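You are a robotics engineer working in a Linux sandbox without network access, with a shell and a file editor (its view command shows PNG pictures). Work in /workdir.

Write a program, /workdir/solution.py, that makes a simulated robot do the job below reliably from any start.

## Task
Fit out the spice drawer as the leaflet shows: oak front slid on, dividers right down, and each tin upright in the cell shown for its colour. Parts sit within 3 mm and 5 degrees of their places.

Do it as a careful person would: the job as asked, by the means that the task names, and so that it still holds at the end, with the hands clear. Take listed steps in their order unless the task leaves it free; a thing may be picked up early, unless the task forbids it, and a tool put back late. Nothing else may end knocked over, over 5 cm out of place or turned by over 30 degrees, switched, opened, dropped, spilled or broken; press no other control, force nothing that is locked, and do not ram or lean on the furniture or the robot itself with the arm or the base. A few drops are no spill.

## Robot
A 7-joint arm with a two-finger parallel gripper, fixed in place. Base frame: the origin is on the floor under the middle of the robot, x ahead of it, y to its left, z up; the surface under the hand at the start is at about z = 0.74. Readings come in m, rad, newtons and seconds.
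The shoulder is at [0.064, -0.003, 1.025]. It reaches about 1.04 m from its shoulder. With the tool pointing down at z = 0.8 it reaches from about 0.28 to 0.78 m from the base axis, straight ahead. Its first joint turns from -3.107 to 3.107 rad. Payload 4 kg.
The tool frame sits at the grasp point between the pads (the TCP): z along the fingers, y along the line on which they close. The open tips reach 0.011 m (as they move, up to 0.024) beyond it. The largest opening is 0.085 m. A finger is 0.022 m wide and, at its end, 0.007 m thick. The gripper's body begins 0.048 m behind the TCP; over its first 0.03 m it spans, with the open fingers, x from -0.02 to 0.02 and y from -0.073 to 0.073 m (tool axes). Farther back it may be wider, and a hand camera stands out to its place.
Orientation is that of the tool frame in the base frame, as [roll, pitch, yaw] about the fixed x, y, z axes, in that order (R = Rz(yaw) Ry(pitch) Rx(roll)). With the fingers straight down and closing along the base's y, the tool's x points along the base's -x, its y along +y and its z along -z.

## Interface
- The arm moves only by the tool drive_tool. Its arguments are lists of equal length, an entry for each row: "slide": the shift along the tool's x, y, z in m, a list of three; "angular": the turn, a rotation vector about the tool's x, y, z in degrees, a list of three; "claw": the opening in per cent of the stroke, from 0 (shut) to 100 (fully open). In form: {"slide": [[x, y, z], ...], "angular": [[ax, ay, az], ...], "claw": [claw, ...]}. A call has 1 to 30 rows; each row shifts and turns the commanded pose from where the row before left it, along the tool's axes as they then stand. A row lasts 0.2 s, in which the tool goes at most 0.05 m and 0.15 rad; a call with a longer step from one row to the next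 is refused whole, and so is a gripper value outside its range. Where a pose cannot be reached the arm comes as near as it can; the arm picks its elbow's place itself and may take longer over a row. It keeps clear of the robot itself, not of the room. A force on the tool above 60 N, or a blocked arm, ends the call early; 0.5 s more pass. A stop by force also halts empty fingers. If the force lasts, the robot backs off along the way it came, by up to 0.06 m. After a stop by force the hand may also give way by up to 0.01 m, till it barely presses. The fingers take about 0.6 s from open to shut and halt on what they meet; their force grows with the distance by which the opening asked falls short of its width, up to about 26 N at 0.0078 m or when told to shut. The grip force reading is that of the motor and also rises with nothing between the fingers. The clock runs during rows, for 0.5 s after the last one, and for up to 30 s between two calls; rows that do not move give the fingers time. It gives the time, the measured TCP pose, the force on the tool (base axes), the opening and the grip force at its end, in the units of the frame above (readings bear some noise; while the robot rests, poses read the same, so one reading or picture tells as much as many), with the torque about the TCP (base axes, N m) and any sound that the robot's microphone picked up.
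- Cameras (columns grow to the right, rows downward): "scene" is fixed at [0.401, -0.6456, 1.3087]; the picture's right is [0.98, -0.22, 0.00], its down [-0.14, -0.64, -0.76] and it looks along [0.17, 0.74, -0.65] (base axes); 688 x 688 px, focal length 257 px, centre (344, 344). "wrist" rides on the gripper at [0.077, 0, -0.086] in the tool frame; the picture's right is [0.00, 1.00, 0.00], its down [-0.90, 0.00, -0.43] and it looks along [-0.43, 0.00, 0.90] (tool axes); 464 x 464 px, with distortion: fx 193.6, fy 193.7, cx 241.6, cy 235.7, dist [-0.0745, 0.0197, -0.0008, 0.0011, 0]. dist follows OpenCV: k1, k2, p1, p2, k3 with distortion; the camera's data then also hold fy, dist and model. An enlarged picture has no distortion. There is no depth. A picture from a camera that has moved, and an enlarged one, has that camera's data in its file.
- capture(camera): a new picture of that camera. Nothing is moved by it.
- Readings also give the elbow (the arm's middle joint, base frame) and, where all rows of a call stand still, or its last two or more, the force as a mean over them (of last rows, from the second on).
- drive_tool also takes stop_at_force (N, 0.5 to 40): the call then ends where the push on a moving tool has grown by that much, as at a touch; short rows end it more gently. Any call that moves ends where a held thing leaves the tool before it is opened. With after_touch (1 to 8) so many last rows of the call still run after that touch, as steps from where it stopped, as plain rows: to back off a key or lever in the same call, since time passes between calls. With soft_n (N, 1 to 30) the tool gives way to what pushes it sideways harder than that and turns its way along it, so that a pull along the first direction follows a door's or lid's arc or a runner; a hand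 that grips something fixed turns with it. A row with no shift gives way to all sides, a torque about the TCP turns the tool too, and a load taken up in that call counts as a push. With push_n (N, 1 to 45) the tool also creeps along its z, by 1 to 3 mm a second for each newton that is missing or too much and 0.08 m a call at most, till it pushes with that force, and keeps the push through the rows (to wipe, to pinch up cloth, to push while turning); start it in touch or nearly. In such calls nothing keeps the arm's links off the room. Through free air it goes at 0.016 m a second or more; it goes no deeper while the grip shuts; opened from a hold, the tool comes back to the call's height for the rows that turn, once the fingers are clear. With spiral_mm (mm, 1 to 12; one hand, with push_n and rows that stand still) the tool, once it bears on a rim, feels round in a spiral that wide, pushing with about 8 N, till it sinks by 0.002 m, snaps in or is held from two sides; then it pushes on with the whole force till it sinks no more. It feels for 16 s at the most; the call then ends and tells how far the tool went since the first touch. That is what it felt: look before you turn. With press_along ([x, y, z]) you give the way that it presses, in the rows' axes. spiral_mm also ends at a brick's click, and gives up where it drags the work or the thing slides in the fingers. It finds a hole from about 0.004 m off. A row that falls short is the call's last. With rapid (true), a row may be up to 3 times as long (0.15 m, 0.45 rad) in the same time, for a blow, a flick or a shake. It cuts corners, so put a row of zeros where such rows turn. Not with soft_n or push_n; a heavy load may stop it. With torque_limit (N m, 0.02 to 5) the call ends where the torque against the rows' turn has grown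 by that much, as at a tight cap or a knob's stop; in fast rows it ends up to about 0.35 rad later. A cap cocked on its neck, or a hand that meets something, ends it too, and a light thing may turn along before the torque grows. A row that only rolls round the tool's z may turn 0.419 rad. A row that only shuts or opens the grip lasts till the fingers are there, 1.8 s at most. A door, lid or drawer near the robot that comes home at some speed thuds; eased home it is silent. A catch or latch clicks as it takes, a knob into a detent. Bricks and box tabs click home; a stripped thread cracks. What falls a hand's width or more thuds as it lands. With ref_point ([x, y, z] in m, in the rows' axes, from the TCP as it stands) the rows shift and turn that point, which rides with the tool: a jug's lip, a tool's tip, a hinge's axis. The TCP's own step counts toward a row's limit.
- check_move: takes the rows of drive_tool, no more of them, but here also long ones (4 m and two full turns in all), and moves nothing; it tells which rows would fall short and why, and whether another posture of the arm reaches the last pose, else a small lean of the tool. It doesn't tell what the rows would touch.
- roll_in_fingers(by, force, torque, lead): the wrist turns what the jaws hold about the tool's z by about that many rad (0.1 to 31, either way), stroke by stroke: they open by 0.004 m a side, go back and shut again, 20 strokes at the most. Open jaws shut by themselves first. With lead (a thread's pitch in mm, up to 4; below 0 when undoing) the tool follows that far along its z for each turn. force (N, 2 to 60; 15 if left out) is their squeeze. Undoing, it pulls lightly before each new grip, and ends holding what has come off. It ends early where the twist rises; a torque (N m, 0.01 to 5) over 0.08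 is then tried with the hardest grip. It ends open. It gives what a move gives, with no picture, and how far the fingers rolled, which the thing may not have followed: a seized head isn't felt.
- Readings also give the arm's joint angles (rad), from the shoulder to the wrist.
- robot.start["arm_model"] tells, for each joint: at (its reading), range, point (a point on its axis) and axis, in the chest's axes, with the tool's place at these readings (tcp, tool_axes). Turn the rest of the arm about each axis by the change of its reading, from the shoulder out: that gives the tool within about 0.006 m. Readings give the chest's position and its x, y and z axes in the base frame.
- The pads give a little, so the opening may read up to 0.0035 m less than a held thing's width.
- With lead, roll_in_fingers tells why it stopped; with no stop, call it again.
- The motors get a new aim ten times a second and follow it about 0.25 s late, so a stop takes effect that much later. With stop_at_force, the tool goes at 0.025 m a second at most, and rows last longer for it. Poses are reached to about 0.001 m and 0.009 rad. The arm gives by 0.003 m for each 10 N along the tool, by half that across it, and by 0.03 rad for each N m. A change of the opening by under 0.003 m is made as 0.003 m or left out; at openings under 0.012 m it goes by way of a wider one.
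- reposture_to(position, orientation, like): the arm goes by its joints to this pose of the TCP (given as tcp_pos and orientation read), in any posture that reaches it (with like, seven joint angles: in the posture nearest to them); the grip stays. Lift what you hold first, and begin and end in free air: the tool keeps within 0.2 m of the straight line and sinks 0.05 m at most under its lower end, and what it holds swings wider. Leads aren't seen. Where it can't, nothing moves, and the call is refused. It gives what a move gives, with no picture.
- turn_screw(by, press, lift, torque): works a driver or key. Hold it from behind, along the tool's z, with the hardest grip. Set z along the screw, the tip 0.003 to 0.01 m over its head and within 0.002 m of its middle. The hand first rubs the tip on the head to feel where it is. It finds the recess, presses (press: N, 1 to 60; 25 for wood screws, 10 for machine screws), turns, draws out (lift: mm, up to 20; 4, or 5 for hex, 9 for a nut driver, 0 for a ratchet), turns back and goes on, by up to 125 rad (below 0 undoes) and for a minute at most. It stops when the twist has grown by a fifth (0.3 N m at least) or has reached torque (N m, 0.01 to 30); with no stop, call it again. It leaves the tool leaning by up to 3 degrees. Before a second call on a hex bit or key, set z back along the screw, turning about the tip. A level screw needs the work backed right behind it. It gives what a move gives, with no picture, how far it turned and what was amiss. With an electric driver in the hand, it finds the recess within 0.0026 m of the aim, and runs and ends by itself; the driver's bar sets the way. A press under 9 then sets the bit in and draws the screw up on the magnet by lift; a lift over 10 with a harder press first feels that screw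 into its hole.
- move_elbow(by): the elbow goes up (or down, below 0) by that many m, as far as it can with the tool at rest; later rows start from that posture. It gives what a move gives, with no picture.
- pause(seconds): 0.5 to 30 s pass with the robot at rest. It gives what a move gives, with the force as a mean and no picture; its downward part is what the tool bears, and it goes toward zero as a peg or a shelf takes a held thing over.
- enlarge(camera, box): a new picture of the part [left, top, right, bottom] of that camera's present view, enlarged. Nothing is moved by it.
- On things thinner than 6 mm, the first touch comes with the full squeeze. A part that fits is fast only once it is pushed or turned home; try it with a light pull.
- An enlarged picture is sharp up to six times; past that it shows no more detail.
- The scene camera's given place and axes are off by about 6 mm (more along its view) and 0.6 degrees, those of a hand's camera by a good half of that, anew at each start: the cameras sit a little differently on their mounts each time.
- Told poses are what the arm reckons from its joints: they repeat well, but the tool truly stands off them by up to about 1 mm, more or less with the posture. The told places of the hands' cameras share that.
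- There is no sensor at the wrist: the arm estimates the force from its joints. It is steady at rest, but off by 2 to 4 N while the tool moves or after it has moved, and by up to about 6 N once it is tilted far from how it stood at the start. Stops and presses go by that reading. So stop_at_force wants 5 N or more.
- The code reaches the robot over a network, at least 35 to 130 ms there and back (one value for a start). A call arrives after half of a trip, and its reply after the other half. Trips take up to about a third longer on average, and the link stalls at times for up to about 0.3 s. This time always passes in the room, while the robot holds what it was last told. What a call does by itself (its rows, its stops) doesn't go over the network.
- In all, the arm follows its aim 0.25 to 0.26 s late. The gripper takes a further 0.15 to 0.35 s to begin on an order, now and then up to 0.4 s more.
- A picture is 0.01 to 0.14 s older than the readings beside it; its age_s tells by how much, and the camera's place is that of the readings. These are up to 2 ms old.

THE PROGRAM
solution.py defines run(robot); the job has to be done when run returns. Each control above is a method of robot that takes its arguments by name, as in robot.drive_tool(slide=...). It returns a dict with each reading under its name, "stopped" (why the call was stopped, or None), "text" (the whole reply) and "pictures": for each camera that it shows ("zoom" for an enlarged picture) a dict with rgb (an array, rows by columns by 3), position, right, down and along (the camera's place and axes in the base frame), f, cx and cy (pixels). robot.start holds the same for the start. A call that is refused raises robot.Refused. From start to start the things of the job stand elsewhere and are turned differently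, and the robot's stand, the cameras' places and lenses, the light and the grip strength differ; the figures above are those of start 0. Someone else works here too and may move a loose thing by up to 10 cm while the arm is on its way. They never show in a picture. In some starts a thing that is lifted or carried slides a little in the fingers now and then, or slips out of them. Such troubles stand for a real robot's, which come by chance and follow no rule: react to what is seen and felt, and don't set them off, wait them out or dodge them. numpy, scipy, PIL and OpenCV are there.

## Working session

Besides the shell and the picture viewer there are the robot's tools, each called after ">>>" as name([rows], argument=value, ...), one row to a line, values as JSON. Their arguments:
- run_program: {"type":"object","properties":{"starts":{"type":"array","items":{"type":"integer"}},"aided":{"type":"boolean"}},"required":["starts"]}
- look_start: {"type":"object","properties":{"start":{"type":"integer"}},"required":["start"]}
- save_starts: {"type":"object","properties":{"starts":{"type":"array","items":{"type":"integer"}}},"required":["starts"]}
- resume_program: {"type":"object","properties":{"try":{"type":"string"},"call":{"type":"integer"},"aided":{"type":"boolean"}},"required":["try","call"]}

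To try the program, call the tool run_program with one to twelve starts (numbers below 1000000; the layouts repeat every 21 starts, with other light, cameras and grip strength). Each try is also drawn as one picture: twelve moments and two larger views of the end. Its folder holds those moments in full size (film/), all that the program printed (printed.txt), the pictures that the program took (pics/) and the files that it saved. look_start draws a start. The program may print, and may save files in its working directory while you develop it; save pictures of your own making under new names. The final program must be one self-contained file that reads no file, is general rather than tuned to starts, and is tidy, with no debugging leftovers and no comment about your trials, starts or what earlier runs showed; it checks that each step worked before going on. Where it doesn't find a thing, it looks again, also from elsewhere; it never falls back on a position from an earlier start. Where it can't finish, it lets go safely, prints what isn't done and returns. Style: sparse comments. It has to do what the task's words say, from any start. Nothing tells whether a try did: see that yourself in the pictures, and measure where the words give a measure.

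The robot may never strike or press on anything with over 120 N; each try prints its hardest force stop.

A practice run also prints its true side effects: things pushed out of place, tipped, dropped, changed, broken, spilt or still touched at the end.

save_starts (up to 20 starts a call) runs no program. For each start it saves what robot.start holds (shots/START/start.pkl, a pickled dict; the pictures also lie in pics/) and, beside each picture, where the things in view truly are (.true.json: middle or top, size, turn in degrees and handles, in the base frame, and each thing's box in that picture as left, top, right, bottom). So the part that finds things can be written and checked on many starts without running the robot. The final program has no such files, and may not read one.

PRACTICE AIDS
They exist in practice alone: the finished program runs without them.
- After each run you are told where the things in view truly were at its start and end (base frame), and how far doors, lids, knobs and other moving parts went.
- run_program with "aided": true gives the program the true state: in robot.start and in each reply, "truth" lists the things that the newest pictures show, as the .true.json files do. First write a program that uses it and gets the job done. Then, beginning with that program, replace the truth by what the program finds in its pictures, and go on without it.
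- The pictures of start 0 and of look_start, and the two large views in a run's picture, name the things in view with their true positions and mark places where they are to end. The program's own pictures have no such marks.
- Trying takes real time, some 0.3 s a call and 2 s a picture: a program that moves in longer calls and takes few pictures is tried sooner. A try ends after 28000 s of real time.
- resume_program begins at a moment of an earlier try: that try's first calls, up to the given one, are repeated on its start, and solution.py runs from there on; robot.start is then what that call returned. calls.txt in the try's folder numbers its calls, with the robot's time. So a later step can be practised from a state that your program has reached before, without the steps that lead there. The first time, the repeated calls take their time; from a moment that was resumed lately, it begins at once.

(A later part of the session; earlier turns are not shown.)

```bash
cd /workdir && cat src/f_job.py
```

```text
# The tool's pose, the part's pose in the tool, the width held, the opening on the way in;
# the room that the hand has, and what is in its way.
Grasp = namedtuple('Grasp', 'cost tool held width opening room blocker', defaults=[None] * 4 + [0.0, None])

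# The tool's poses along the way, the part as it passes them, and the parts that have to make way.
Drag = namedtuple('Drag', 'tools ghosts blockers')

# Ways to put a part down, each with the number of grips that it then still needs to stand upright.
RESTS = [(0, frame())] + [(grips, frame(turn=side * np.pi / 2 * axis)) for grips, axis in ((1, Y), (2, X)) for side in (1, -1)]
GRIP_COST = 5


def rests(shape, held, opening):
    """Those ways that leave the hand pointing well down and clear of the table."""
    for grips, rest in RESTS:
        tool = rest @ inv(held)
        if tool[2, 2] < -np.cos(58 * DEG) and apply(tool, hand_points(opening))[:, 2].min() > apply(rest, shape.hull())[:, 2].min():
            # By its grooves, the front comes upright in one go.
            yield grips - int(shape is FRONT_KIND.whole and rest[2, 1] > 0.5), rest


def pinch(base, width, depth, slant):
    """The tool over the base, closing along its y and slanted about that, with the fingers' foremost corner so deep."""
    pad = (0.01 * np.cos(slant) + 0.011 * abs(np.sin(slant)) - depth) * Z
    return base @ tool_down(pad, 0.0, slant) @ frame((0.01 - tip_reach(width)) * Z)


def tin_holds():
    """Holds from all sides: cost, the tool's pose in the tin's frame, width and openings."""
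    for slant, depth in itertools.product(np.arange(-150, 151, 7.5) * DEG, (0.017, 0.03, 0.042, 0.055, 0.068)):
        hold = tool_down(-depth * Z, 0.0, slant) @ frame((0.01 - tip_reach(TIN[0])) * Z)
        yield 0.3 * abs(slant) + 10 * abs(depth - 0.0425 + 0.02 * np.cos(slant)), hold, TIN[0], (0.078, 0.064)


def board_holds(kind):
    """Likewise for a board: by its faces, or from one face by its edges, its grooves or its finger pull."""
    (a, b), h = kind.whole.size[:2] / 2, kind.whole.size[2]
    xs, on_face = (0.015, -0.015, 0.045, -0.045), {side: frame((0, side * b, 0), -side * np.pi / 2 * X) for side in (1, -1)}
    rims = [frame((x, 0, -h * k), k * np.pi * X) for x in xs for k in (0, 1)]
    rims += [frame((side * a, 0, -h / 2), side * np.pi / 2 * Y) for side in (1, -1)]
    spots = [(cost, rim, 2 * b, depth, (2 * b + 0.02, 2 * b + 0.012)) for rim in rims for cost, depth in ((0, 0.022), (0.7, 0.013))]
    if kind is FRONT_KIND:
        spots += [(0.7, frame(-0.052 * Z) @ on_face[1] @ frame(turn=np.pi / 2 * Z), 0.068, 0.0055, (0.073,)),
                  (0.7, frame(-(h + PULL[2]) / 2 * Z) @ on_face[-1], h - PULL[2], 0.0055, (0.085,))]
    else:
        spots += [(0.7, frame((x, 0, -h / 2)) @ face, h, 0.0055, (h + 0.012, h + 0.006)) for x in xs for face in on_face.values()]
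    for (cost, base, width, depth, openings), slant, spin in itertools.product(spots, np.arange(-45, 46, 7.5) * DEG, (0, np.pi)):
        hold = pinch(base @ frame(turn=spin * Z), width, depth, slant)
        yield cost + 5 * abs(base[0, 3]), hold, width, openings


class Job(Scene):
    """Handles the parts; trim is added to the aim in the drawer, to make up for how far off the tins have landed."""

    def __init__(self, robot):
        super().__init__(robot)
        self.trim, self.grasp = np.zeros(3), None
        self.failed, self.asides, self.reserved = [], [], []

    def best_place(self, step, held):
        """Of the step's places, the handiest for a part that is held that way, after how far it lies out of reach."""
        ways = []
        for angle in step.turns:
            place = step.place @ frame(turn=angle * DEG * Z)
            tool = raised(self.drawer.pose @ place, step.entry + 0.015) @ inv(held)
            ways.append((max(-self.arm.spare_reach(tool), 0), abs(self.arm.split(tool)[1]), place))
        return min(ways, key=lambda way: 100 * way[0] + way[1])[::2]

    def can_get_to(self, tool):
        """Whether the arm reaches the pose, and also the way there from above."""
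        before = tool @ frame(-0.06 * Z)
        return all(map(self.arm.can_reach, (tool, self.arm.within_reach(before), self.arm.within_reach(self.high(before)))))

    def fallen_grasps(self, part):
        """Ways to take a part that does not stand; a tin is taken with the jaws closing on the level."""
        if part.kind is TIN_KIND:
            axis = frame(part.pose[:3, 3], np.arctan2(*part.pose[1::-1, 2]) * Z) @ frame(turn=tilt(part.pose) * Y)
            bases = [axis @ frame(turn=spin * Z) for spin in np.arange(0, 360, 15) * DEG]
            bases, holds = [base for base in bases if abs(base[2, 1]) < 0.3], tin_holds()
        else:
            # A board that is a little askew to the fingers turns to fit them.
            bases = [raised(turned_about(part.pose, part.middle(), skew * part.pose[:3, 0]), 0.02 * abs(skew))
                     for skew in (0, 3 * DEG, -3 * DEG)]
            holds = board_holds(part.kind)
        for (cost, hold, width, openings), base in itertools.product(holds, bases):
            tool = base @ hold
            cost += 10 * np.linalg.norm(np.cross(base[:3, 2], part.pose[:3, 2]))
            if tool[2, 2] < -np.cos(58 * DEG) and self.can_get_to(tool):
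                grips, rest = next(rests(part.kind.whole, inv(hold), openings[0]), (0, None))
                yaw = abs(self.arm.split(tool)[1])
                palm = hand_points(openings[-1])[hand_points(openings[-1])[:, 2] < -0.02]
                if rest is not None and yaw < 150 * DEG and part.distance(apply(tool, palm)).min() > 0.002:
                    cost += GRIP_COST * grips + 2 + tool[2, 2] + (rest @ hold)[2, 2] + yaw / 10
                    for k, opening in enumerate(openings):
                        yield Grasp(cost + 0.2 * k, tool, inv(hold), width, opening)

    def grasps(self, part):
        """Ways to take a part that stands; far out, the hand tips towards it."""
        if part.kind is TIN_KIND:
            azimuth = self.arm.azimuth(part.pose) - heading(part.pose)
            bases = [(part.pose @ frame(turn=(azimuth + a * DEG) * Z), 0.0, 0.027, abs(a) / 300) for a in range(-120, 121, 15)]
            openings = (0.072, 0.062)
        elif part.kind is FRONT_KIND:
            bases, openings = [(part.pose, x, 0.03, abs(x) * 20) for x in (0, -0.015, 0.015)], (0.046, 0.036)
        else:
            depths = ((0.02 if part.kind is SHORT_KIND else 0.027, 0), (0.008, 1.5))
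            bases, openings = [(part.pose @ frame(turn=a * Z), 0.0, *depth) for a in (0, np.pi) for depth in depths], (0.022,)
        step = next(step for step in self.todo if step.kind is part.kind)
        for (base, x, depth, cost), lean in itertools.product(bases, np.array([0, 8, -8, 16, -16, 24, -24]) * DEG):
            hold = pinch(frame(x * X), part.size[1], depth, lean)
            cost += 200 * self.best_place(step, inv(hold))[0]
            pad, inward = apply(hold, (tip_reach(part.size[1]) - 0.01) * Z), np.sign(apply(inv(base), self.arm.shoulder)[1])
            for tip in np.arange(0, 20) * DEG:
                tool = base @ turned_about(hold, pad, -inward * tip * X)
                if self.arm.spare_reach(raised(tool, 0.015)) > 0:
                    for k, opening in enumerate(openings):
                        yield Grasp(cost + abs(lean) + 5 * tip + 0.2 * k, tool, inv(hold), part.size[1], opening)
                    break

    def plan_grasp(self, part, worst=np.inf):
        """The best grasp, given the room for the hand and those that have failed before."""
        best = Grasp(worst)
        for grasp in sorted(self.fallen_grasps(part) if part.tipped() else self.grasps(part), key=lambda grasp: grasp.cost):
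            if grasp.cost > best.cost:
                break
            hand = hand_points(grasp.opening)
            room, nearest = self.clearance(apply(grasp.tool, np.vstack([hand, hand[::3] - 0.03 * Z, hand[::3] - 0.06 * Z])), part)
            cost = grasp.cost + 100 * max(0.014 - room, 0) + 1000 * max(0.004 - room, 0)
            cost += sum(alike(tool, grasp.tool, 0.01) for tool in self.failed)
            if cost < best.cost:
                best = grasp._replace(cost=cost, room=room, blocker=nearest if room < 0.002 else None)
        return best

    def grasp_for(self, part):
        grasp = self.plan_grasp(part)
        if grasp.tool is None:
            raise Trouble(f'the {part.kind.name} is out of reach')
        log('grasp', part.kind.name, round(grasp.cost, 2), grasp.tool[:3, 3], 'yaw', round(heading(grasp.tool) / DEG), 'lean', self.arm.split(grasp.tool)[0] / DEG, grasp.width, grasp.opening, 'pad', inv(grasp.held)[:3, 3] * 1e3)  # DEV
        return grasp

    def holds_it(self):
        return -max(0.0035, 0.1 * self.grasp.width) < self.arm.width - self.grasp.width

    def move(self, *tools, **options):
        """Moves the tool and checks that what it holds is still there; False if it met something."""
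        arm, part = self.arm, self.part
        done = arm.go(*tools, **options)
        if part and (not self.holds_it() or 'left the tool' in (arm.stopped or '')):
            self.part, arm.load = None, np.zeros(3)
            part.pose = arm.pose @ self.held
            raise Slipped(f'the {part.kind.name} slipped out of the fingers')
        if not done and 'stop_at_force' not in options:
            raise Trouble('the arm did not get where it was sent')
        return done

    def carry(self, *poses, **options):
        """Moves the held part through these poses of its own."""
        return self.move(*[pose @ inv(self.held) for pose in poses], **options)

    def travel(self, tool, **options):
        if abs(self.arm.joints[2]) > 1.3 and not self.part:
            self.arm.unwind(tool_down((0.5, 0, TABLE + 0.3), 0.0))
        self.move(*self.way_to(tool), **options)

    def locate(self, part):
        """Looks at a standing part from where the hand will come down on it."""
        name, tool = part.kind.name, self.grasp_for(part).tool
        if part.kind is not TIN_KIND:
            # From over its middle, both ends of a board show as clean outlines.
            tool = self.view_from(part.pose[:3, 3] + 0.18 * Z, heading(tool))
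        self.travel(tool, width=0.08)
        tag('pre ' + name)  # DEV
        shot = self.eye.look(part.corners(0.015))
        guesses = search([shot], part.shape, around(part.pose, 0.012), part.pose[2, 3], [heading(part.pose)], 2, 0.001, 0.003)
        guesses = [frame(guess[:3, 3], part.pose[:3, :3]) for guess in guesses]
        pose, score = best_fit([shot], part.shape, [part.pose] + guesses, ON_TABLE)
        log('pre', pose[:3, 3], 'moved', (pose[:3, 3] - part.pose[:3, 3]) * 1e3, round(wrap(heading(pose) - heading(part.pose)) / DEG, 2), 'support', round(score, 2))  # DEV
        if score < 0.25:
            raise Trouble(f'the {name} is no longer where it was')
        part.pose = pose
        tag('wide')  # DEV
        self.notice(self.eye.look(apply(frame(pose[:3, 3]), box_corners((-0.1, -0.1, 0), (0.1, 0.1, 0)))), pose)

    def pick(self, part):
        arm, name, grasp = self.arm, part.kind.name, self.grasp_for(part)
        self.grasp, self.lost = grasp, [part] + [other for other in self.lost if other is not part]
        self.failed.append(grasp.tool)
        before = grasp.tool @ frame(-0.06 * Z)
        self.travel(before, width=grasp.opening, wait=2)
        if not self.move(before, grasp.tool, stop_at_force=8):
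            raise Trouble(f'something is in the way of the {name}')
        # To catch a flat divider's edges, the fingertips have to scrape along what it lies on.
        sink = 0.004 * (grasp.width == LONG[2])
        arm.go(raised(arm.aim, grasp.tool[2, 3] - sink - arm.pose[2, 3]), free=False)
        arm.go(width=0.0, wait=7, free=False)
        if not self.holds_it() or arm.width > grasp.width + 0.003:
            raise Trouble(f'the fingers missed the {name}')
        self.part = part
        self.failed.pop()
        self.note_hold(frame((inv(arm.pose) @ grasp.tool)[:3, 3] * (X + Z)) @ grasp.held)
        self.move(raised(arm.aim, 0.02), step=0.006)
        self.move(self.high(arm.aim), step=0.02)

    def note_hold(self, held):
        self.held, self.arm.load = held, apply(held, -self.part.size[2] * Z)

    def measure_hold(self, also=np.zeros((0, 3))):
        """Sees how the part sits in the fingers; gives the picture, with the part masked out."""
        arm, kind = self.arm, self.part.kind
        top = apply(arm.pose @ self.held, kind.whole.outline()[0])
        top = top[apply(inv(arm.pose), top)[:, 0] > -0.03]
        foot = apply(arm.pose @ self.held, kind.whole.hull()) if kind is TIN_KIND else top + 0.008 * arm.pose[:3, 0]
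        tag('held ' + kind.name)  # DEV
        _REC['held'] = self.held.copy()  # DEV
        shot = self.eye.look(np.vstack([top, foot, also]))
        expected = shot.tool @ self.held
        if kind is TIN_KIND:
            guesses = [raised(expected, -slid) for slid in np.arange(0, 0.025, 0.004)]
            pose = best_fit([shot], kind.whole, guesses, (0.005, 0.0005, 0.002, 0.002, 0.002, 0.005))[0]
        else:
            pose = fit([shot], kind.whole, expected, (0.003, 0.0005, 0.0003, 0.002, 0.002, 0.005), (0.002, 0.001, 0.001))
        d = inv(expected) @ pose; log('hold', d[:3, 3] * 1e3, rotvec(d) / DEG, round(support([shot], kind.whole, pose), 2))  # DEV
        self.note_hold(inv(shot.tool) @ pose)
        shot.hide(apply(pose, kind.whole.hull()))
        return shot

    def follow_drawer(self, shot):
        drawer = fit(self.hide_seated([shot]), DRAWER_SHAPE, self.drawer.pose, (0.003, 0.003, 0, 0, 0, 0.01))
        score = support([shot], DRAWER_SHAPE, drawer)
        d = inv(self.drawer.pose) @ drawer; log('drawer now', d[:3, 3] * 1e3, rotvec(d) / DEG, round(score, 2))  # DEV
        if score < 0.15:
            raise Trouble('the drawer is no longer where it was')
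        self.drawer.pose = drawer

    def lower(self, pose, force, step=0.004):
        """Lowers the held part till it bears on something; gives how far above the pose that is."""
        self.carry(raised(pose, -0.004), step=step, stop_at_force=force, free=False)
        left = (self.arm.pose @ self.held)[2, 3] - pose[2, 3]
        log('lower left', round(left * 1e3, 1))  # DEV
        return left

    def release(self):
        arm = self.arm
        arm.go(width=min(self.grasp.width + 0.014, self.grasp.opening), wait=6, free=False)
        self.part, arm.load = None, np.zeros(3)
        self.move(arm.aim @ frame(-0.035 * Z), step=0.012)

    def set_down(self, pose):
        self.travel(pose @ inv(self.held))
        if self.carry(raised(pose, 0.008), stop_at_force=8):
            self.lower(raised(pose, -0.012), 7, 0.0015)
        self.part.pose = self.arm.pose @ self.held
        self.release()

    def places(self, rest):
        """Poses on the table for the held part in that attitude, each with its prop: a divider on end leans on a tin."""
< truncated lines 257-348 >
...in self.failed) and self.plan_grasp(board).room > 0.004:
            return
        for way in itertools.islice(self.drag_ways(board), 16):
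            ghosts = [Part(board.kind, frame(shift) @ board.pose) for shift in way]
            grasp, (tools, room) = self.plan_grasp(ghosts[-1]), self.drag_tools(board, way)
            if room > -0.002 and grasp.room > 0.007:
                yield tools, ghosts, grasp

    def rolls(self, tin):
        """Likewise for a lying tin, which rolls half as far as the shut fingers go on top of it."""
        room = self.plan_grasp(tin).room if tin.flat() else np.inf
        if room > 0.004:
            return
        top, azimuth = tin.middle() + (TIN[0] / 2 + tip_reach(0)) * Z, self.arm.azimuth(tin.pose)
        for lead, side in itertools.product((0.008, 0.003), (1, -1)):
            away = side * unit(np.cross(Z, tin.pose[:3, 2]))
            yaw = azimuth + wrap(np.arctan2(away[1], away[0]) - azimuth, np.pi)
            tools = [self.arm.within_reach(tool_down(top + s * away, yaw)) for s in (-lead, lead + 0.016)]
            ghost = Part(TIN_KIND, frame((lead + 0.008) * away) @ tin.pose)
            grasp = self.plan_grasp(ghost)
            if grasp.tool is not None and grasp.room > room + 0.003 and self.distance(apply(tools[0], hand_points(0.0))) > 0.001:
                yield tools, [ghost], grasp

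    def plan_drag(self, part):
        """How to get a part to where it can be taken, if the drawer or the rack hems it in."""
        bare, drags = copy.copy(self), []
        bare.loose = []
        for tools, ghosts, grasp in bare.rolls(part) if part.kind is TIN_KIND else bare.slides(part):
            swept = np.vstack([ghost.body() for ghost in ghosts] + [apply(tool, hand_points(0.0)) for tool in tools]
                              + [apply(grasp.tool, hand_points(grasp.opening))])
            blockers = [other for other in self.loose if other is not part and other.distance(swept).min() < 0.006]
            drags.append(Drag(tools, ghosts, blockers))
        return min(drags, key=lambda drag: len(drag.blockers), default=None)

    def drag(self, part, tools):
        arm, name = self.arm, part.kind.name
        self.lost.append(copy.copy(part))
        log('drag', name, tools[0][:3, 3], tools[-1][:3, 3], arm.split(tools[0]), part.flat())  # DEV
        self.travel(tools[0], width=0.0)
        self.move(raised(tools[0], -0.008 * part.flat()), stop_at_force=6, free=False)
        touch = arm.pose[2, 3] - tools[0][2, 3]
        if touch > 0.009:
            raise Trouble(f'something is in the way of the {name}')
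        if part.flat():
            self.move(*[raised(tool, touch - 0.003) for tool in tools], step=0.003 if part.kind is TIN_KIND else 0.008, free=False)
        else:
            self.move(*[raised(tool, touch + 0.001) for tool in tools], stop_at_force=10)
        part.pose = frame((arm.pose - tools[0])[:3, 3] * (X + Y)) @ part.pose
        if not self.examine(part):
            raise Trouble(f'the {name} has not slid along')

    def make_room(self, step, part):
        """Stands the part and all fallen tins up, and puts aside what is in the way of the fingers or in the part's place."""
        place = self.seat(step).body()
        for _ in range(10):
            awkward = [other for other in self.loose if (other.tipped() and (other is part or other.kind is TIN_KIND))
                       or (other is not part and other.distance(place).min() < 0.004)]
            target = max(awkward, key=lambda other: other.middle()[2], default=part)
            grasp, drag = self.plan_grasp(target), self.plan_drag(target)
            self.reserved = drag.ghosts if drag else []
            if drag and drag.blockers:
                self.stand_aside(min(drag.blockers, key=lambda other: self.plan_grasp(other).cost))
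            elif drag:
                self.drag(target, drag.tools)
            elif grasp.blocker in self.loose and self.plan_grasp(grasp.blocker).cost < grasp.cost:
                self.stand_aside(grasp.blocker)
                if target.tipped() and not self.examine(target):
                    break
            elif awkward:
                self.stand_aside(target)
            else:
                return
        raise Trouble(f'the way to the {step.name} is not clear')

    def level(self, place):
        """Presses the held part onto the drawer's rim, which sets it straight in the fingers."""
        arm, size = self.arm, self.part.size
        if self.part.kind is FRONT_KIND:
            rest = self.drawer.pose @ frame((2 * PITCH, 0, size[2]), place[:3, :3])
        else:
            rests = [self.drawer.pose @ frame((0, side * (DRAWER[1] - WALL) / 2, size[2]), a * Z)
                     for side in (1, -1) for a in (0, np.pi)]
            rest = min(rests, key=lambda r: abs(arm.split(r @ inv(self.held))[1]) + np.linalg.norm(r[:2, 3]))
        self.travel(rest @ inv(self.held))
        self.carry(raised(rest, 0.02), stop_at_force=8)
        left = self.lower(raised(rest, -0.012), 20, 0.002) - 0.012
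        self.note_hold(inv(arm.pose) @ raised(arm.pose @ self.held, -left))
        log('level', round(left * 1e3, 1))  # DEV

    def weave_in(self, seat, step):
        """Starts a part into its grooves, weaving about as it sinks so that both sides find their way; False if they don't."""
        rows = np.arange(1, 58)
        weave = np.c_[np.sin(rows * np.pi / 5), np.sin(rows * np.pi / 2)] * 0.0012
        way = np.c_[weave, step.entry - np.linspace(-0.0025, 0.005, len(rows))]
        # The front keeps off the drawer till it is past the rim.
        off = -0.002 * Y * (step.kind is FRONT_KIND)
        way = [off + (step.entry + 0.008) * Z, off + way[0] * Z] + list(way + np.outer(np.clip(1.5 - rows / 12, 0, 1), off))
        done = self.carry(*[seat @ frame(point) for point in way], stop_at_force=12, free=False)
        return done and self.arm.pose[2, 3] - self.arm.aim[2, 3] < 0.002

    def look_at_place(self, seat):
        """Looks from beside it whether the place of the held part is clear."""
        tool = self.high(self.drawer.pose @ frame(-0.07 * X) @ inv(self.drawer.pose) @ seat @ inv(self.held))
        self.travel(tool @ frame(-0.06 * X))
        tag('place')  # DEV
        shot = self.eye.look(apply(seat, self.part.shape.corners(0.05)))
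        shot.hide(apply(shot.tool @ self.held, self.part.shape.hull()))
        self.notice(shot, seat)

    def insert(self, step, askew):
        arm, kind = self.arm, step.kind
        place = self.best_place(step, self.held)[1]
        if kind is FRONT_KIND:
            self.look_at_place(self.drawer.pose @ place)
        for attempt in range(4):
            if (askew or attempt) and kind is not TIN_KIND:
                self.level(place)
            seat = self.drawer.pose @ place
            self.travel(seat @ inv(self.held))
            self.carry(raised(seat, step.entry + 0.015), step=0.015, stop_at_force=8)
            self.follow_drawer(self.measure_hold(apply(seat, box_corners((-0.03, -0.07, 0), (0.03, 0.07, 0)))))
            seat = frame(self.trim) @ self.drawer.pose @ place
            if kind is TIN_KIND or self.weave_in(seat, step):
                # The fingers on a short divider have to stop above the long one.
                end, allowed = (0.027, -0.001) if kind is SHORT_KIND else (0.0, 0.012)
                if self.lower(raised(seat, end), 10) < allowed:
                    self.loose.remove(self.part)
                    self.part.pose = seat
                    return self.release()
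            log('RETRY', step.name)  # DEV
            self.move(self.high(arm.aim), step=0.01)
        raise Trouble(f'the {step.name} does not go in')

    def press(self, step):
        """Pushes on the top of a board with the shut fingers, harder if need be; gives how far above its place it stays."""
        arm, seat = self.arm, self.seat(step).pose
        yaw = heading(arm.aim) - wrap(heading(arm.aim) - heading(seat), np.pi)
        tool = raised(tool_down(seat[:3, 3], yaw), tip_reach(0))
        self.move(raised(tool, max(0.03, arm.aim[2, 3] - tool[2, 3])), width=0.0, wait=4)
        for force, beyond in ((10, 0.005), (16, 0.005), (24, 0.007)):
            self.move(raised(tool, -beyond), step=0.005, stop_at_force=force, free=False)
            left = arm.pose[2, 3] - tool[2, 3]
            log('press left', round(left * 1e3, 1))  # DEV
            self.move(raised(arm.aim, 0.02))
            if left < 0.002:
                break
        return left

    def inspect(self, step):
        """Looks straight down on a part's place; gives how far off it sits."""
        seat, shape = self.seat(step), step.kind.seated
        yaw = np.clip(self.arm.split(self.arm.aim)[1], -100 * DEG, 100 * DEG) + self.arm.azimuth(seat.pose)
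        beside = 0.04 * seat.pose[:3, 1] * -1 * (step.kind is FRONT_KIND)
        self.travel(self.view_from(seat.pose[:3, 3] + beside + 0.17 * Z, yaw), width=0.07)
        tag('after ' + step.name)  # DEV
        shot = self.eye.look(apply(seat.pose, box_corners((-0.09, -0.08, 0), (0.09, 0.08, 0))))
        # A divider's ends are out of sight in the grooves.
        lengthwise = 0.003 * (step.kind in (TIN_KIND, FRONT_KIND))
        pose, score = best_fit([shot], shape, [seat.pose], (lengthwise, 0.003, 0, 0, 0, 0.01))
        if step.kind is TIN_KIND and score < 0.3:
            corners = [seat.pose @ frame(shift) for shift in lattice((-0.003, 0.003), (-0.003, 0.003), [0])]
            pose, score = best_fit([shot], shape, [pose] + corners, (0.003, 0.003, 0, 0, 0, 0.01))
        if step.kind is TIN_KIND or step.kind is FRONT_KIND:
            shot.hide(apply(pose, shape.hull()))
        self.follow_drawer(shot)
        off = (pose - self.seat(step).pose)[:2, 3]
        log('inspect', step.name, off * 1e3, round(score, 2))  # DEV
        if score < 0.2:
            raise Trouble(f'the {step.name} is not in its place')
        return off

    def centre(self, step, off):
        """Shuts the fingers on a tin along the diagonal of its cell that it is off by, which centres it."""
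        arm, seat = self.arm, frame(self.trim) @ self.seat(step).pose
        tools = [seat @ tool_down((0, 0, tip_reach(TIN[0]) - 0.027), a * DEG) for a in step.turns]
        tool = max(tools, key=lambda t: abs(t[:2, 1] @ off) - 1e-5 * abs(arm.split(t)[1]))
        self.travel(tool, width=0.064)
        if self.move(tool, stop_at_force=8):
            arm.go(width=0.0, wait=6, free=False)
            arm.go(width=0.062, wait=6, free=False)
        self.move(raised(arm.aim, 0.035), step=0.012)

    def settle(self, step):
        """Checks that a part is in its place, and centres a tin that is a little off."""
        off = self.inspect(step)
        if step.kind is TIN_KIND:
            self.trim = np.clip(self.trim - 0.4 * np.r_[off, 0].clip(-0.002, 0.002), -0.0015, 0.0015)
            for _ in range(3):
                if np.linalg.norm(off) > 0.0016:
                    self.centre(step, off)
                    off = self.inspect(step)
        elif np.linalg.norm(off) > 0.004:
            off = self.inspect(step)
        if np.linalg.norm(off) > (0.0028 if step.kind is TIN_KIND else 0.004):
            raise Trouble(f'the {step.name} is not in its place')

    def review(self):
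        """Looks at each tin once more; one that has been shifted is centred, or else has to be done again."""
        for step in [step for step in self.done if step.kind is TIN_KIND]:
            self.done.remove(step)
            self.todo.append(step)
            if np.linalg.norm(self.inspect(step)) > 0.0022:
                self.settle(step)
            self.done.append(self.todo.pop())

    def fit_part(self, step):
        parts = [part for part in self.loose if part.kind is step.kind]
        if step.kind is TIN_KIND:
            part = self.choose_tin(step, parts)
        else:
            part = min(parts, key=lambda part: self.plan_grasp(part).cost, default=None)
        if not part:
            raise Missing(f'the {step.name} is not to be found')
        self.make_room(step, part)
        self.locate(part)
        for attempt in range(3):
            self.pick(part)
            try:
                self.measure_hold()
                self.insert(step, askew=attempt > 0)
            except Slipped:
                # Right over its place, it may well have dropped in.
                seat = self.seat(step).pose
                if gap(part.pose, seat) > 0.01:
                    raise
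                self.loose.remove(part)
                self.arm.go(self.high(self.arm.aim))
                if part.pose[2, 3] - seat[2, 3] > step.entry:
                    self.inspect(step)
            left = 0.0 if step.kind is TIN_KIND else self.press(step)
            if left < 0.0035:
                return self.settle(step)
            # A board that has jammed on its way down is drawn out again.
            part.pose = raised(self.seat(step).pose, left)
            self.loose.append(part)
        raise Trouble(f'the {step.name} does not go right down')

    def let_go(self):
        """Puts down what the hand holds, a board where it came from, and lifts the hand clear."""
        arm = self.arm
        try:
            if self.part:
                self.set_down(self.plan_aside() if self.part.kind is TIN_KIND else self.part.pose)
        except Trouble:
            self.part, arm.load = None, np.zeros(3)
        if not arm.claw:
            arm.go(width=min(arm.width + 0.014, 0.085), wait=5, free=False)
        arm.go(self.high(arm.aim), step=0.02, wait=1)

    def run(self):
        known, setbacks = False, Counter()
        while self.todo:
            # Tins don't depend on each other, so one that keeps failing waits till the others are in.
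            steps = self.todo if self.todo[0].kind is TIN_KIND else self.todo[:1]
            step = min(steps, key=lambda step: max(setbacks[step.name], 5))
            if setbacks[step.name] >= 9:
                break
            try:
                if not known:
                    self.take_stock()
                    known = True
                self.fit_part(step)
                self.todo.remove(step)
                self.done.append(step)
                if not self.todo:
                    self.review()
            except Exception as trouble:
                if not isinstance(trouble, Trouble): import traceback; print(traceback.format_exc())  # DEV
                print(f'{step.name}: {trouble}')
                log('TROUBLE', round(self.arm.t, 1), trouble)  # DEV
                setbacks[step.name] += 3 if isinstance(trouble, Missing) else 1
                known = False
                self.let_go()
        if self.drawer:
            self.arm.go(*self.way_to(self.view_from(self.drawer.pose[:3, 3] + 0.35 * Z, 0.0)))
        print('Not done: ' + ', '.join(step.name for step in self.todo) if self.todo else 'The drawer is fitted out.')


def run(robot):
    Job(robot).run()
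```

```bash
cd /workdir && sed -n 255,350p src/f_job.py; grep -n "" runs/058_start136/calls.txt | sed -n 36,50p | cut -c1-200
```

```text
    def places(self, rest):
        """Poses on the table for the held part in that attitude, each with its prop: a divider on end leans on a tin."""
        shape = self.part.kind.whole
        (length, thick), yaws = shape.size[:2], np.arange(0, 360, 15) * DEG
        if abs(rest[2, 0]) > 0.5 and thick < 0.01:
            lean = thick / length + 4 * DEG
            out = (TIN[0] + thick) / 2 + 0.002 + (TIN[2] - length / 2) * lean
            poses = [resting(shape, (0, side * out, 0), frame(turn=side * lean * X) @ rest) for side in (1, -1)]
            spots = [(tin, np.r_[tin.pose[:2, 3], TABLE]) for tin in self.loose if tin.kind is TIN_KIND and not tin.tipped()]
        else:
            poses = [resting(shape, (0, 0, 0), rest)]
            spots = [(None, spot) for spot in lattice(np.arange(0.4, 0.74, 0.035), np.arange(*AREA[2:], 0.035), [TABLE])]
        return [(prop, frame(spot, yaw * Z) @ pose) for prop, spot in spots for yaw in yaws for pose in poses]

    def roomy_places(self, rest):
        """Those that are clear of all else, the roomiest and handiest first."""
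        arm, body = self.arm, Part(self.part.kind, frame()).body()
        props, poses = zip(*self.places(rest))
        bodies = np.array([apply(pose, body[::len(body) // 60]) for pose in poses])
        # Other work lies on the table behind the drawer, so only the stretch beside and before it is used.
        ahead = apply(inv(self.drawer.pose), bodies)[..., 0]
        room = np.min([bodies[..., 0] - 0.34, ahead + 0.2, 0.53 - ahead], axis=(0, 2))
        for thing in self.things() + self.reserved + [self.seat(step) for step in self.todo]:
            room = np.minimum(room, thing.distance(bodies).min(1) + [prop is thing for prop in props])
        handy = self.drawer.pose @ frame(0.3 * X)
        ways = [(0.1 * gap(pose, handy) + 0.01 * abs(arm.split(pose @ inv(self.held))[1]) - min(spare, 0.06), pose)
                for pose, spare in zip(poses, room) if spare > 0.015]
        return [pose for _, pose in sorted(ways, key=lambda way: way[0])]

    def plan_aside(self):
        """Where to put the held part down: upright if the grip allows, else so that the next grip does better."""
        arm, kind, hand = self.arm, self.part.kind, hand_points(self.grasp.opening)
        for detour, (grips, rest) in itertools.product((0, 1), rests(kind.whole, self.held, self.grasp.opening)):
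            for pose in self.roomy_places(rest):
                tool = pose @ inv(self.held)
                if (abs(arm.split(tool)[1]) < 140 * DEG and self.can_get_to(tool)
                        and not any(alike(pose, former, 0.06) for former in self.asides)
                        and self.clearance(apply(tool, np.vstack([hand, hand[::3] - 0.035 * Z])))[0] > 0.007
                        and self.plan_grasp(Part(kind, pose), max(GRIP_COST * (grips + detour) - 1, 2)).tool is not None):
                    log('aside', pose[:3, 3], tilt(pose) / DEG, 'lean', arm.split(tool))  # DEV
                    self.asides += [pose] * bool(grips)
                    return pose
        raise Trouble(f'there is no room to put the {kind.name} down')

    def stand_aside(self, part):
        """Takes a part up and puts it down where there is room, as often as it takes to get it upright."""
        for _ in range(5):
            if not part.tipped():
                self.locate(part)
            self.pick(part)
            self.set_down(self.plan_aside())
            if not self.examine(part):
                break
            if not part.tipped():
                return
        raise Trouble(f'the {part.kind.name} does not stand yet')

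    def drag_ways(self, part):
        """Shifts that slide a board into the open, the shortest way first; one that leans only goes lengthwise."""
        axes = frame(turn=(heading(part.pose) - wrap(heading(part.pose) - heading(self.drawer.pose), np.pi / 2)) * Z)
        body, stride, queue, seen = part.body(), np.array([0.015, 0.005, 0]), [(0, [(0, 0, 0)])], set()
        least = min(self.distance(body), 0.003) - 0.004
        while queue:
            cost, cells = heapq.heappop(queue)
            a, b, _ = cells[-1]
            if (a, b) not in seen and abs(a) < 20 and abs(b) < 20:
                seen.add((a, b))
                way = apply(axes, cells * stride)
                room = self.distance(body + way[-1])
                if room > 0.012 and a % 2 == b % 6 == 0:
                    yield way
                for da, db in ((1, 0), (-1, 0), (0, 1), (0, -1))[:(room > least) * (4 if part.flat() else 2)]:
                    heapq.heappush(queue, (cost + 2 + abs(da) + 2000 * max(0.004 - room, 0), cells + [(a + da, b + db, 0)]))

    def drag_tools(self, part, way):
        """The roomiest poses for the shut fingers along the way, and their room: on a flat board, behind one that leans."""
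        arm, choices = self.arm, []
        spot = part.size[1] / 2 * Z if part.flat() else -unit(way[-1]) * (part.size[0] / 2 + 0.018) - 0.004 * Z
        spot, across = spot + part.middle() + tip_reach(0) * Z, np.cross(Z, part.pose[:3, 0])
        for up, off, k in itertools.product((0, 0.007, -0.007), (0, 0.004, -0.004), range(4)):
            tool = tool_down(spot + up * part.pose[:3, 2] + off * across, heading(part.pose) + k * np.pi / 2)
            if abs(arm.split(tool)[1]) < 140 * DEG:
                farthest = frame(min(way, key=lambda shift: arm.spare_reach(frame(shift) @ tool)))
                tool = inv(farthest) @ arm.within_reach(farthest @ tool)
                room = self.distance(apply(tool, hand_points(0.0)) + way[::2, None])
                choices.append(([frame(shift) @ tool for shift in way], min(room, 0.008)))
        return max(choices, key=lambda choice: choice[1])

    def slides(self, board):
        """Ways to slide a hemmed-in board over the table: the tool's poses, the board as it passes them, the grasp at the end."""
        body = board.body()
        if abs(board.pose[2, 0]) > 0.2 or body[:, 2].min() > TABLE + 0.004 or self.distance(body) > 0.012:
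            return
        if all(gap(tool, board.pose) > 0.09 for tool in self.failed) and self.plan_grasp(board).room > 0.004:
            return
        for way in itertools.islice(self.drag_ways(board), 16):
36:36 74.5 s drive_tool
37:37 74.5 s enlarge
38:38 77.9 s drive_tool
39:39 78.0 s enlarge
40:40 79.0 s drive_tool
41:41 80.9 s drive_tool
42:42 82.5 s drive_tool
43:43 84.3 s drive_tool
44:44 85.0 s drive_tool
45:45 87.5 s reposture_to
46:46 87.5 s enlarge
47:47 89.7 s drive_tool
48:48 89.7 s enlarge
49:49 91.9 s drive_tool
50:50 91.9 s enlarge
```

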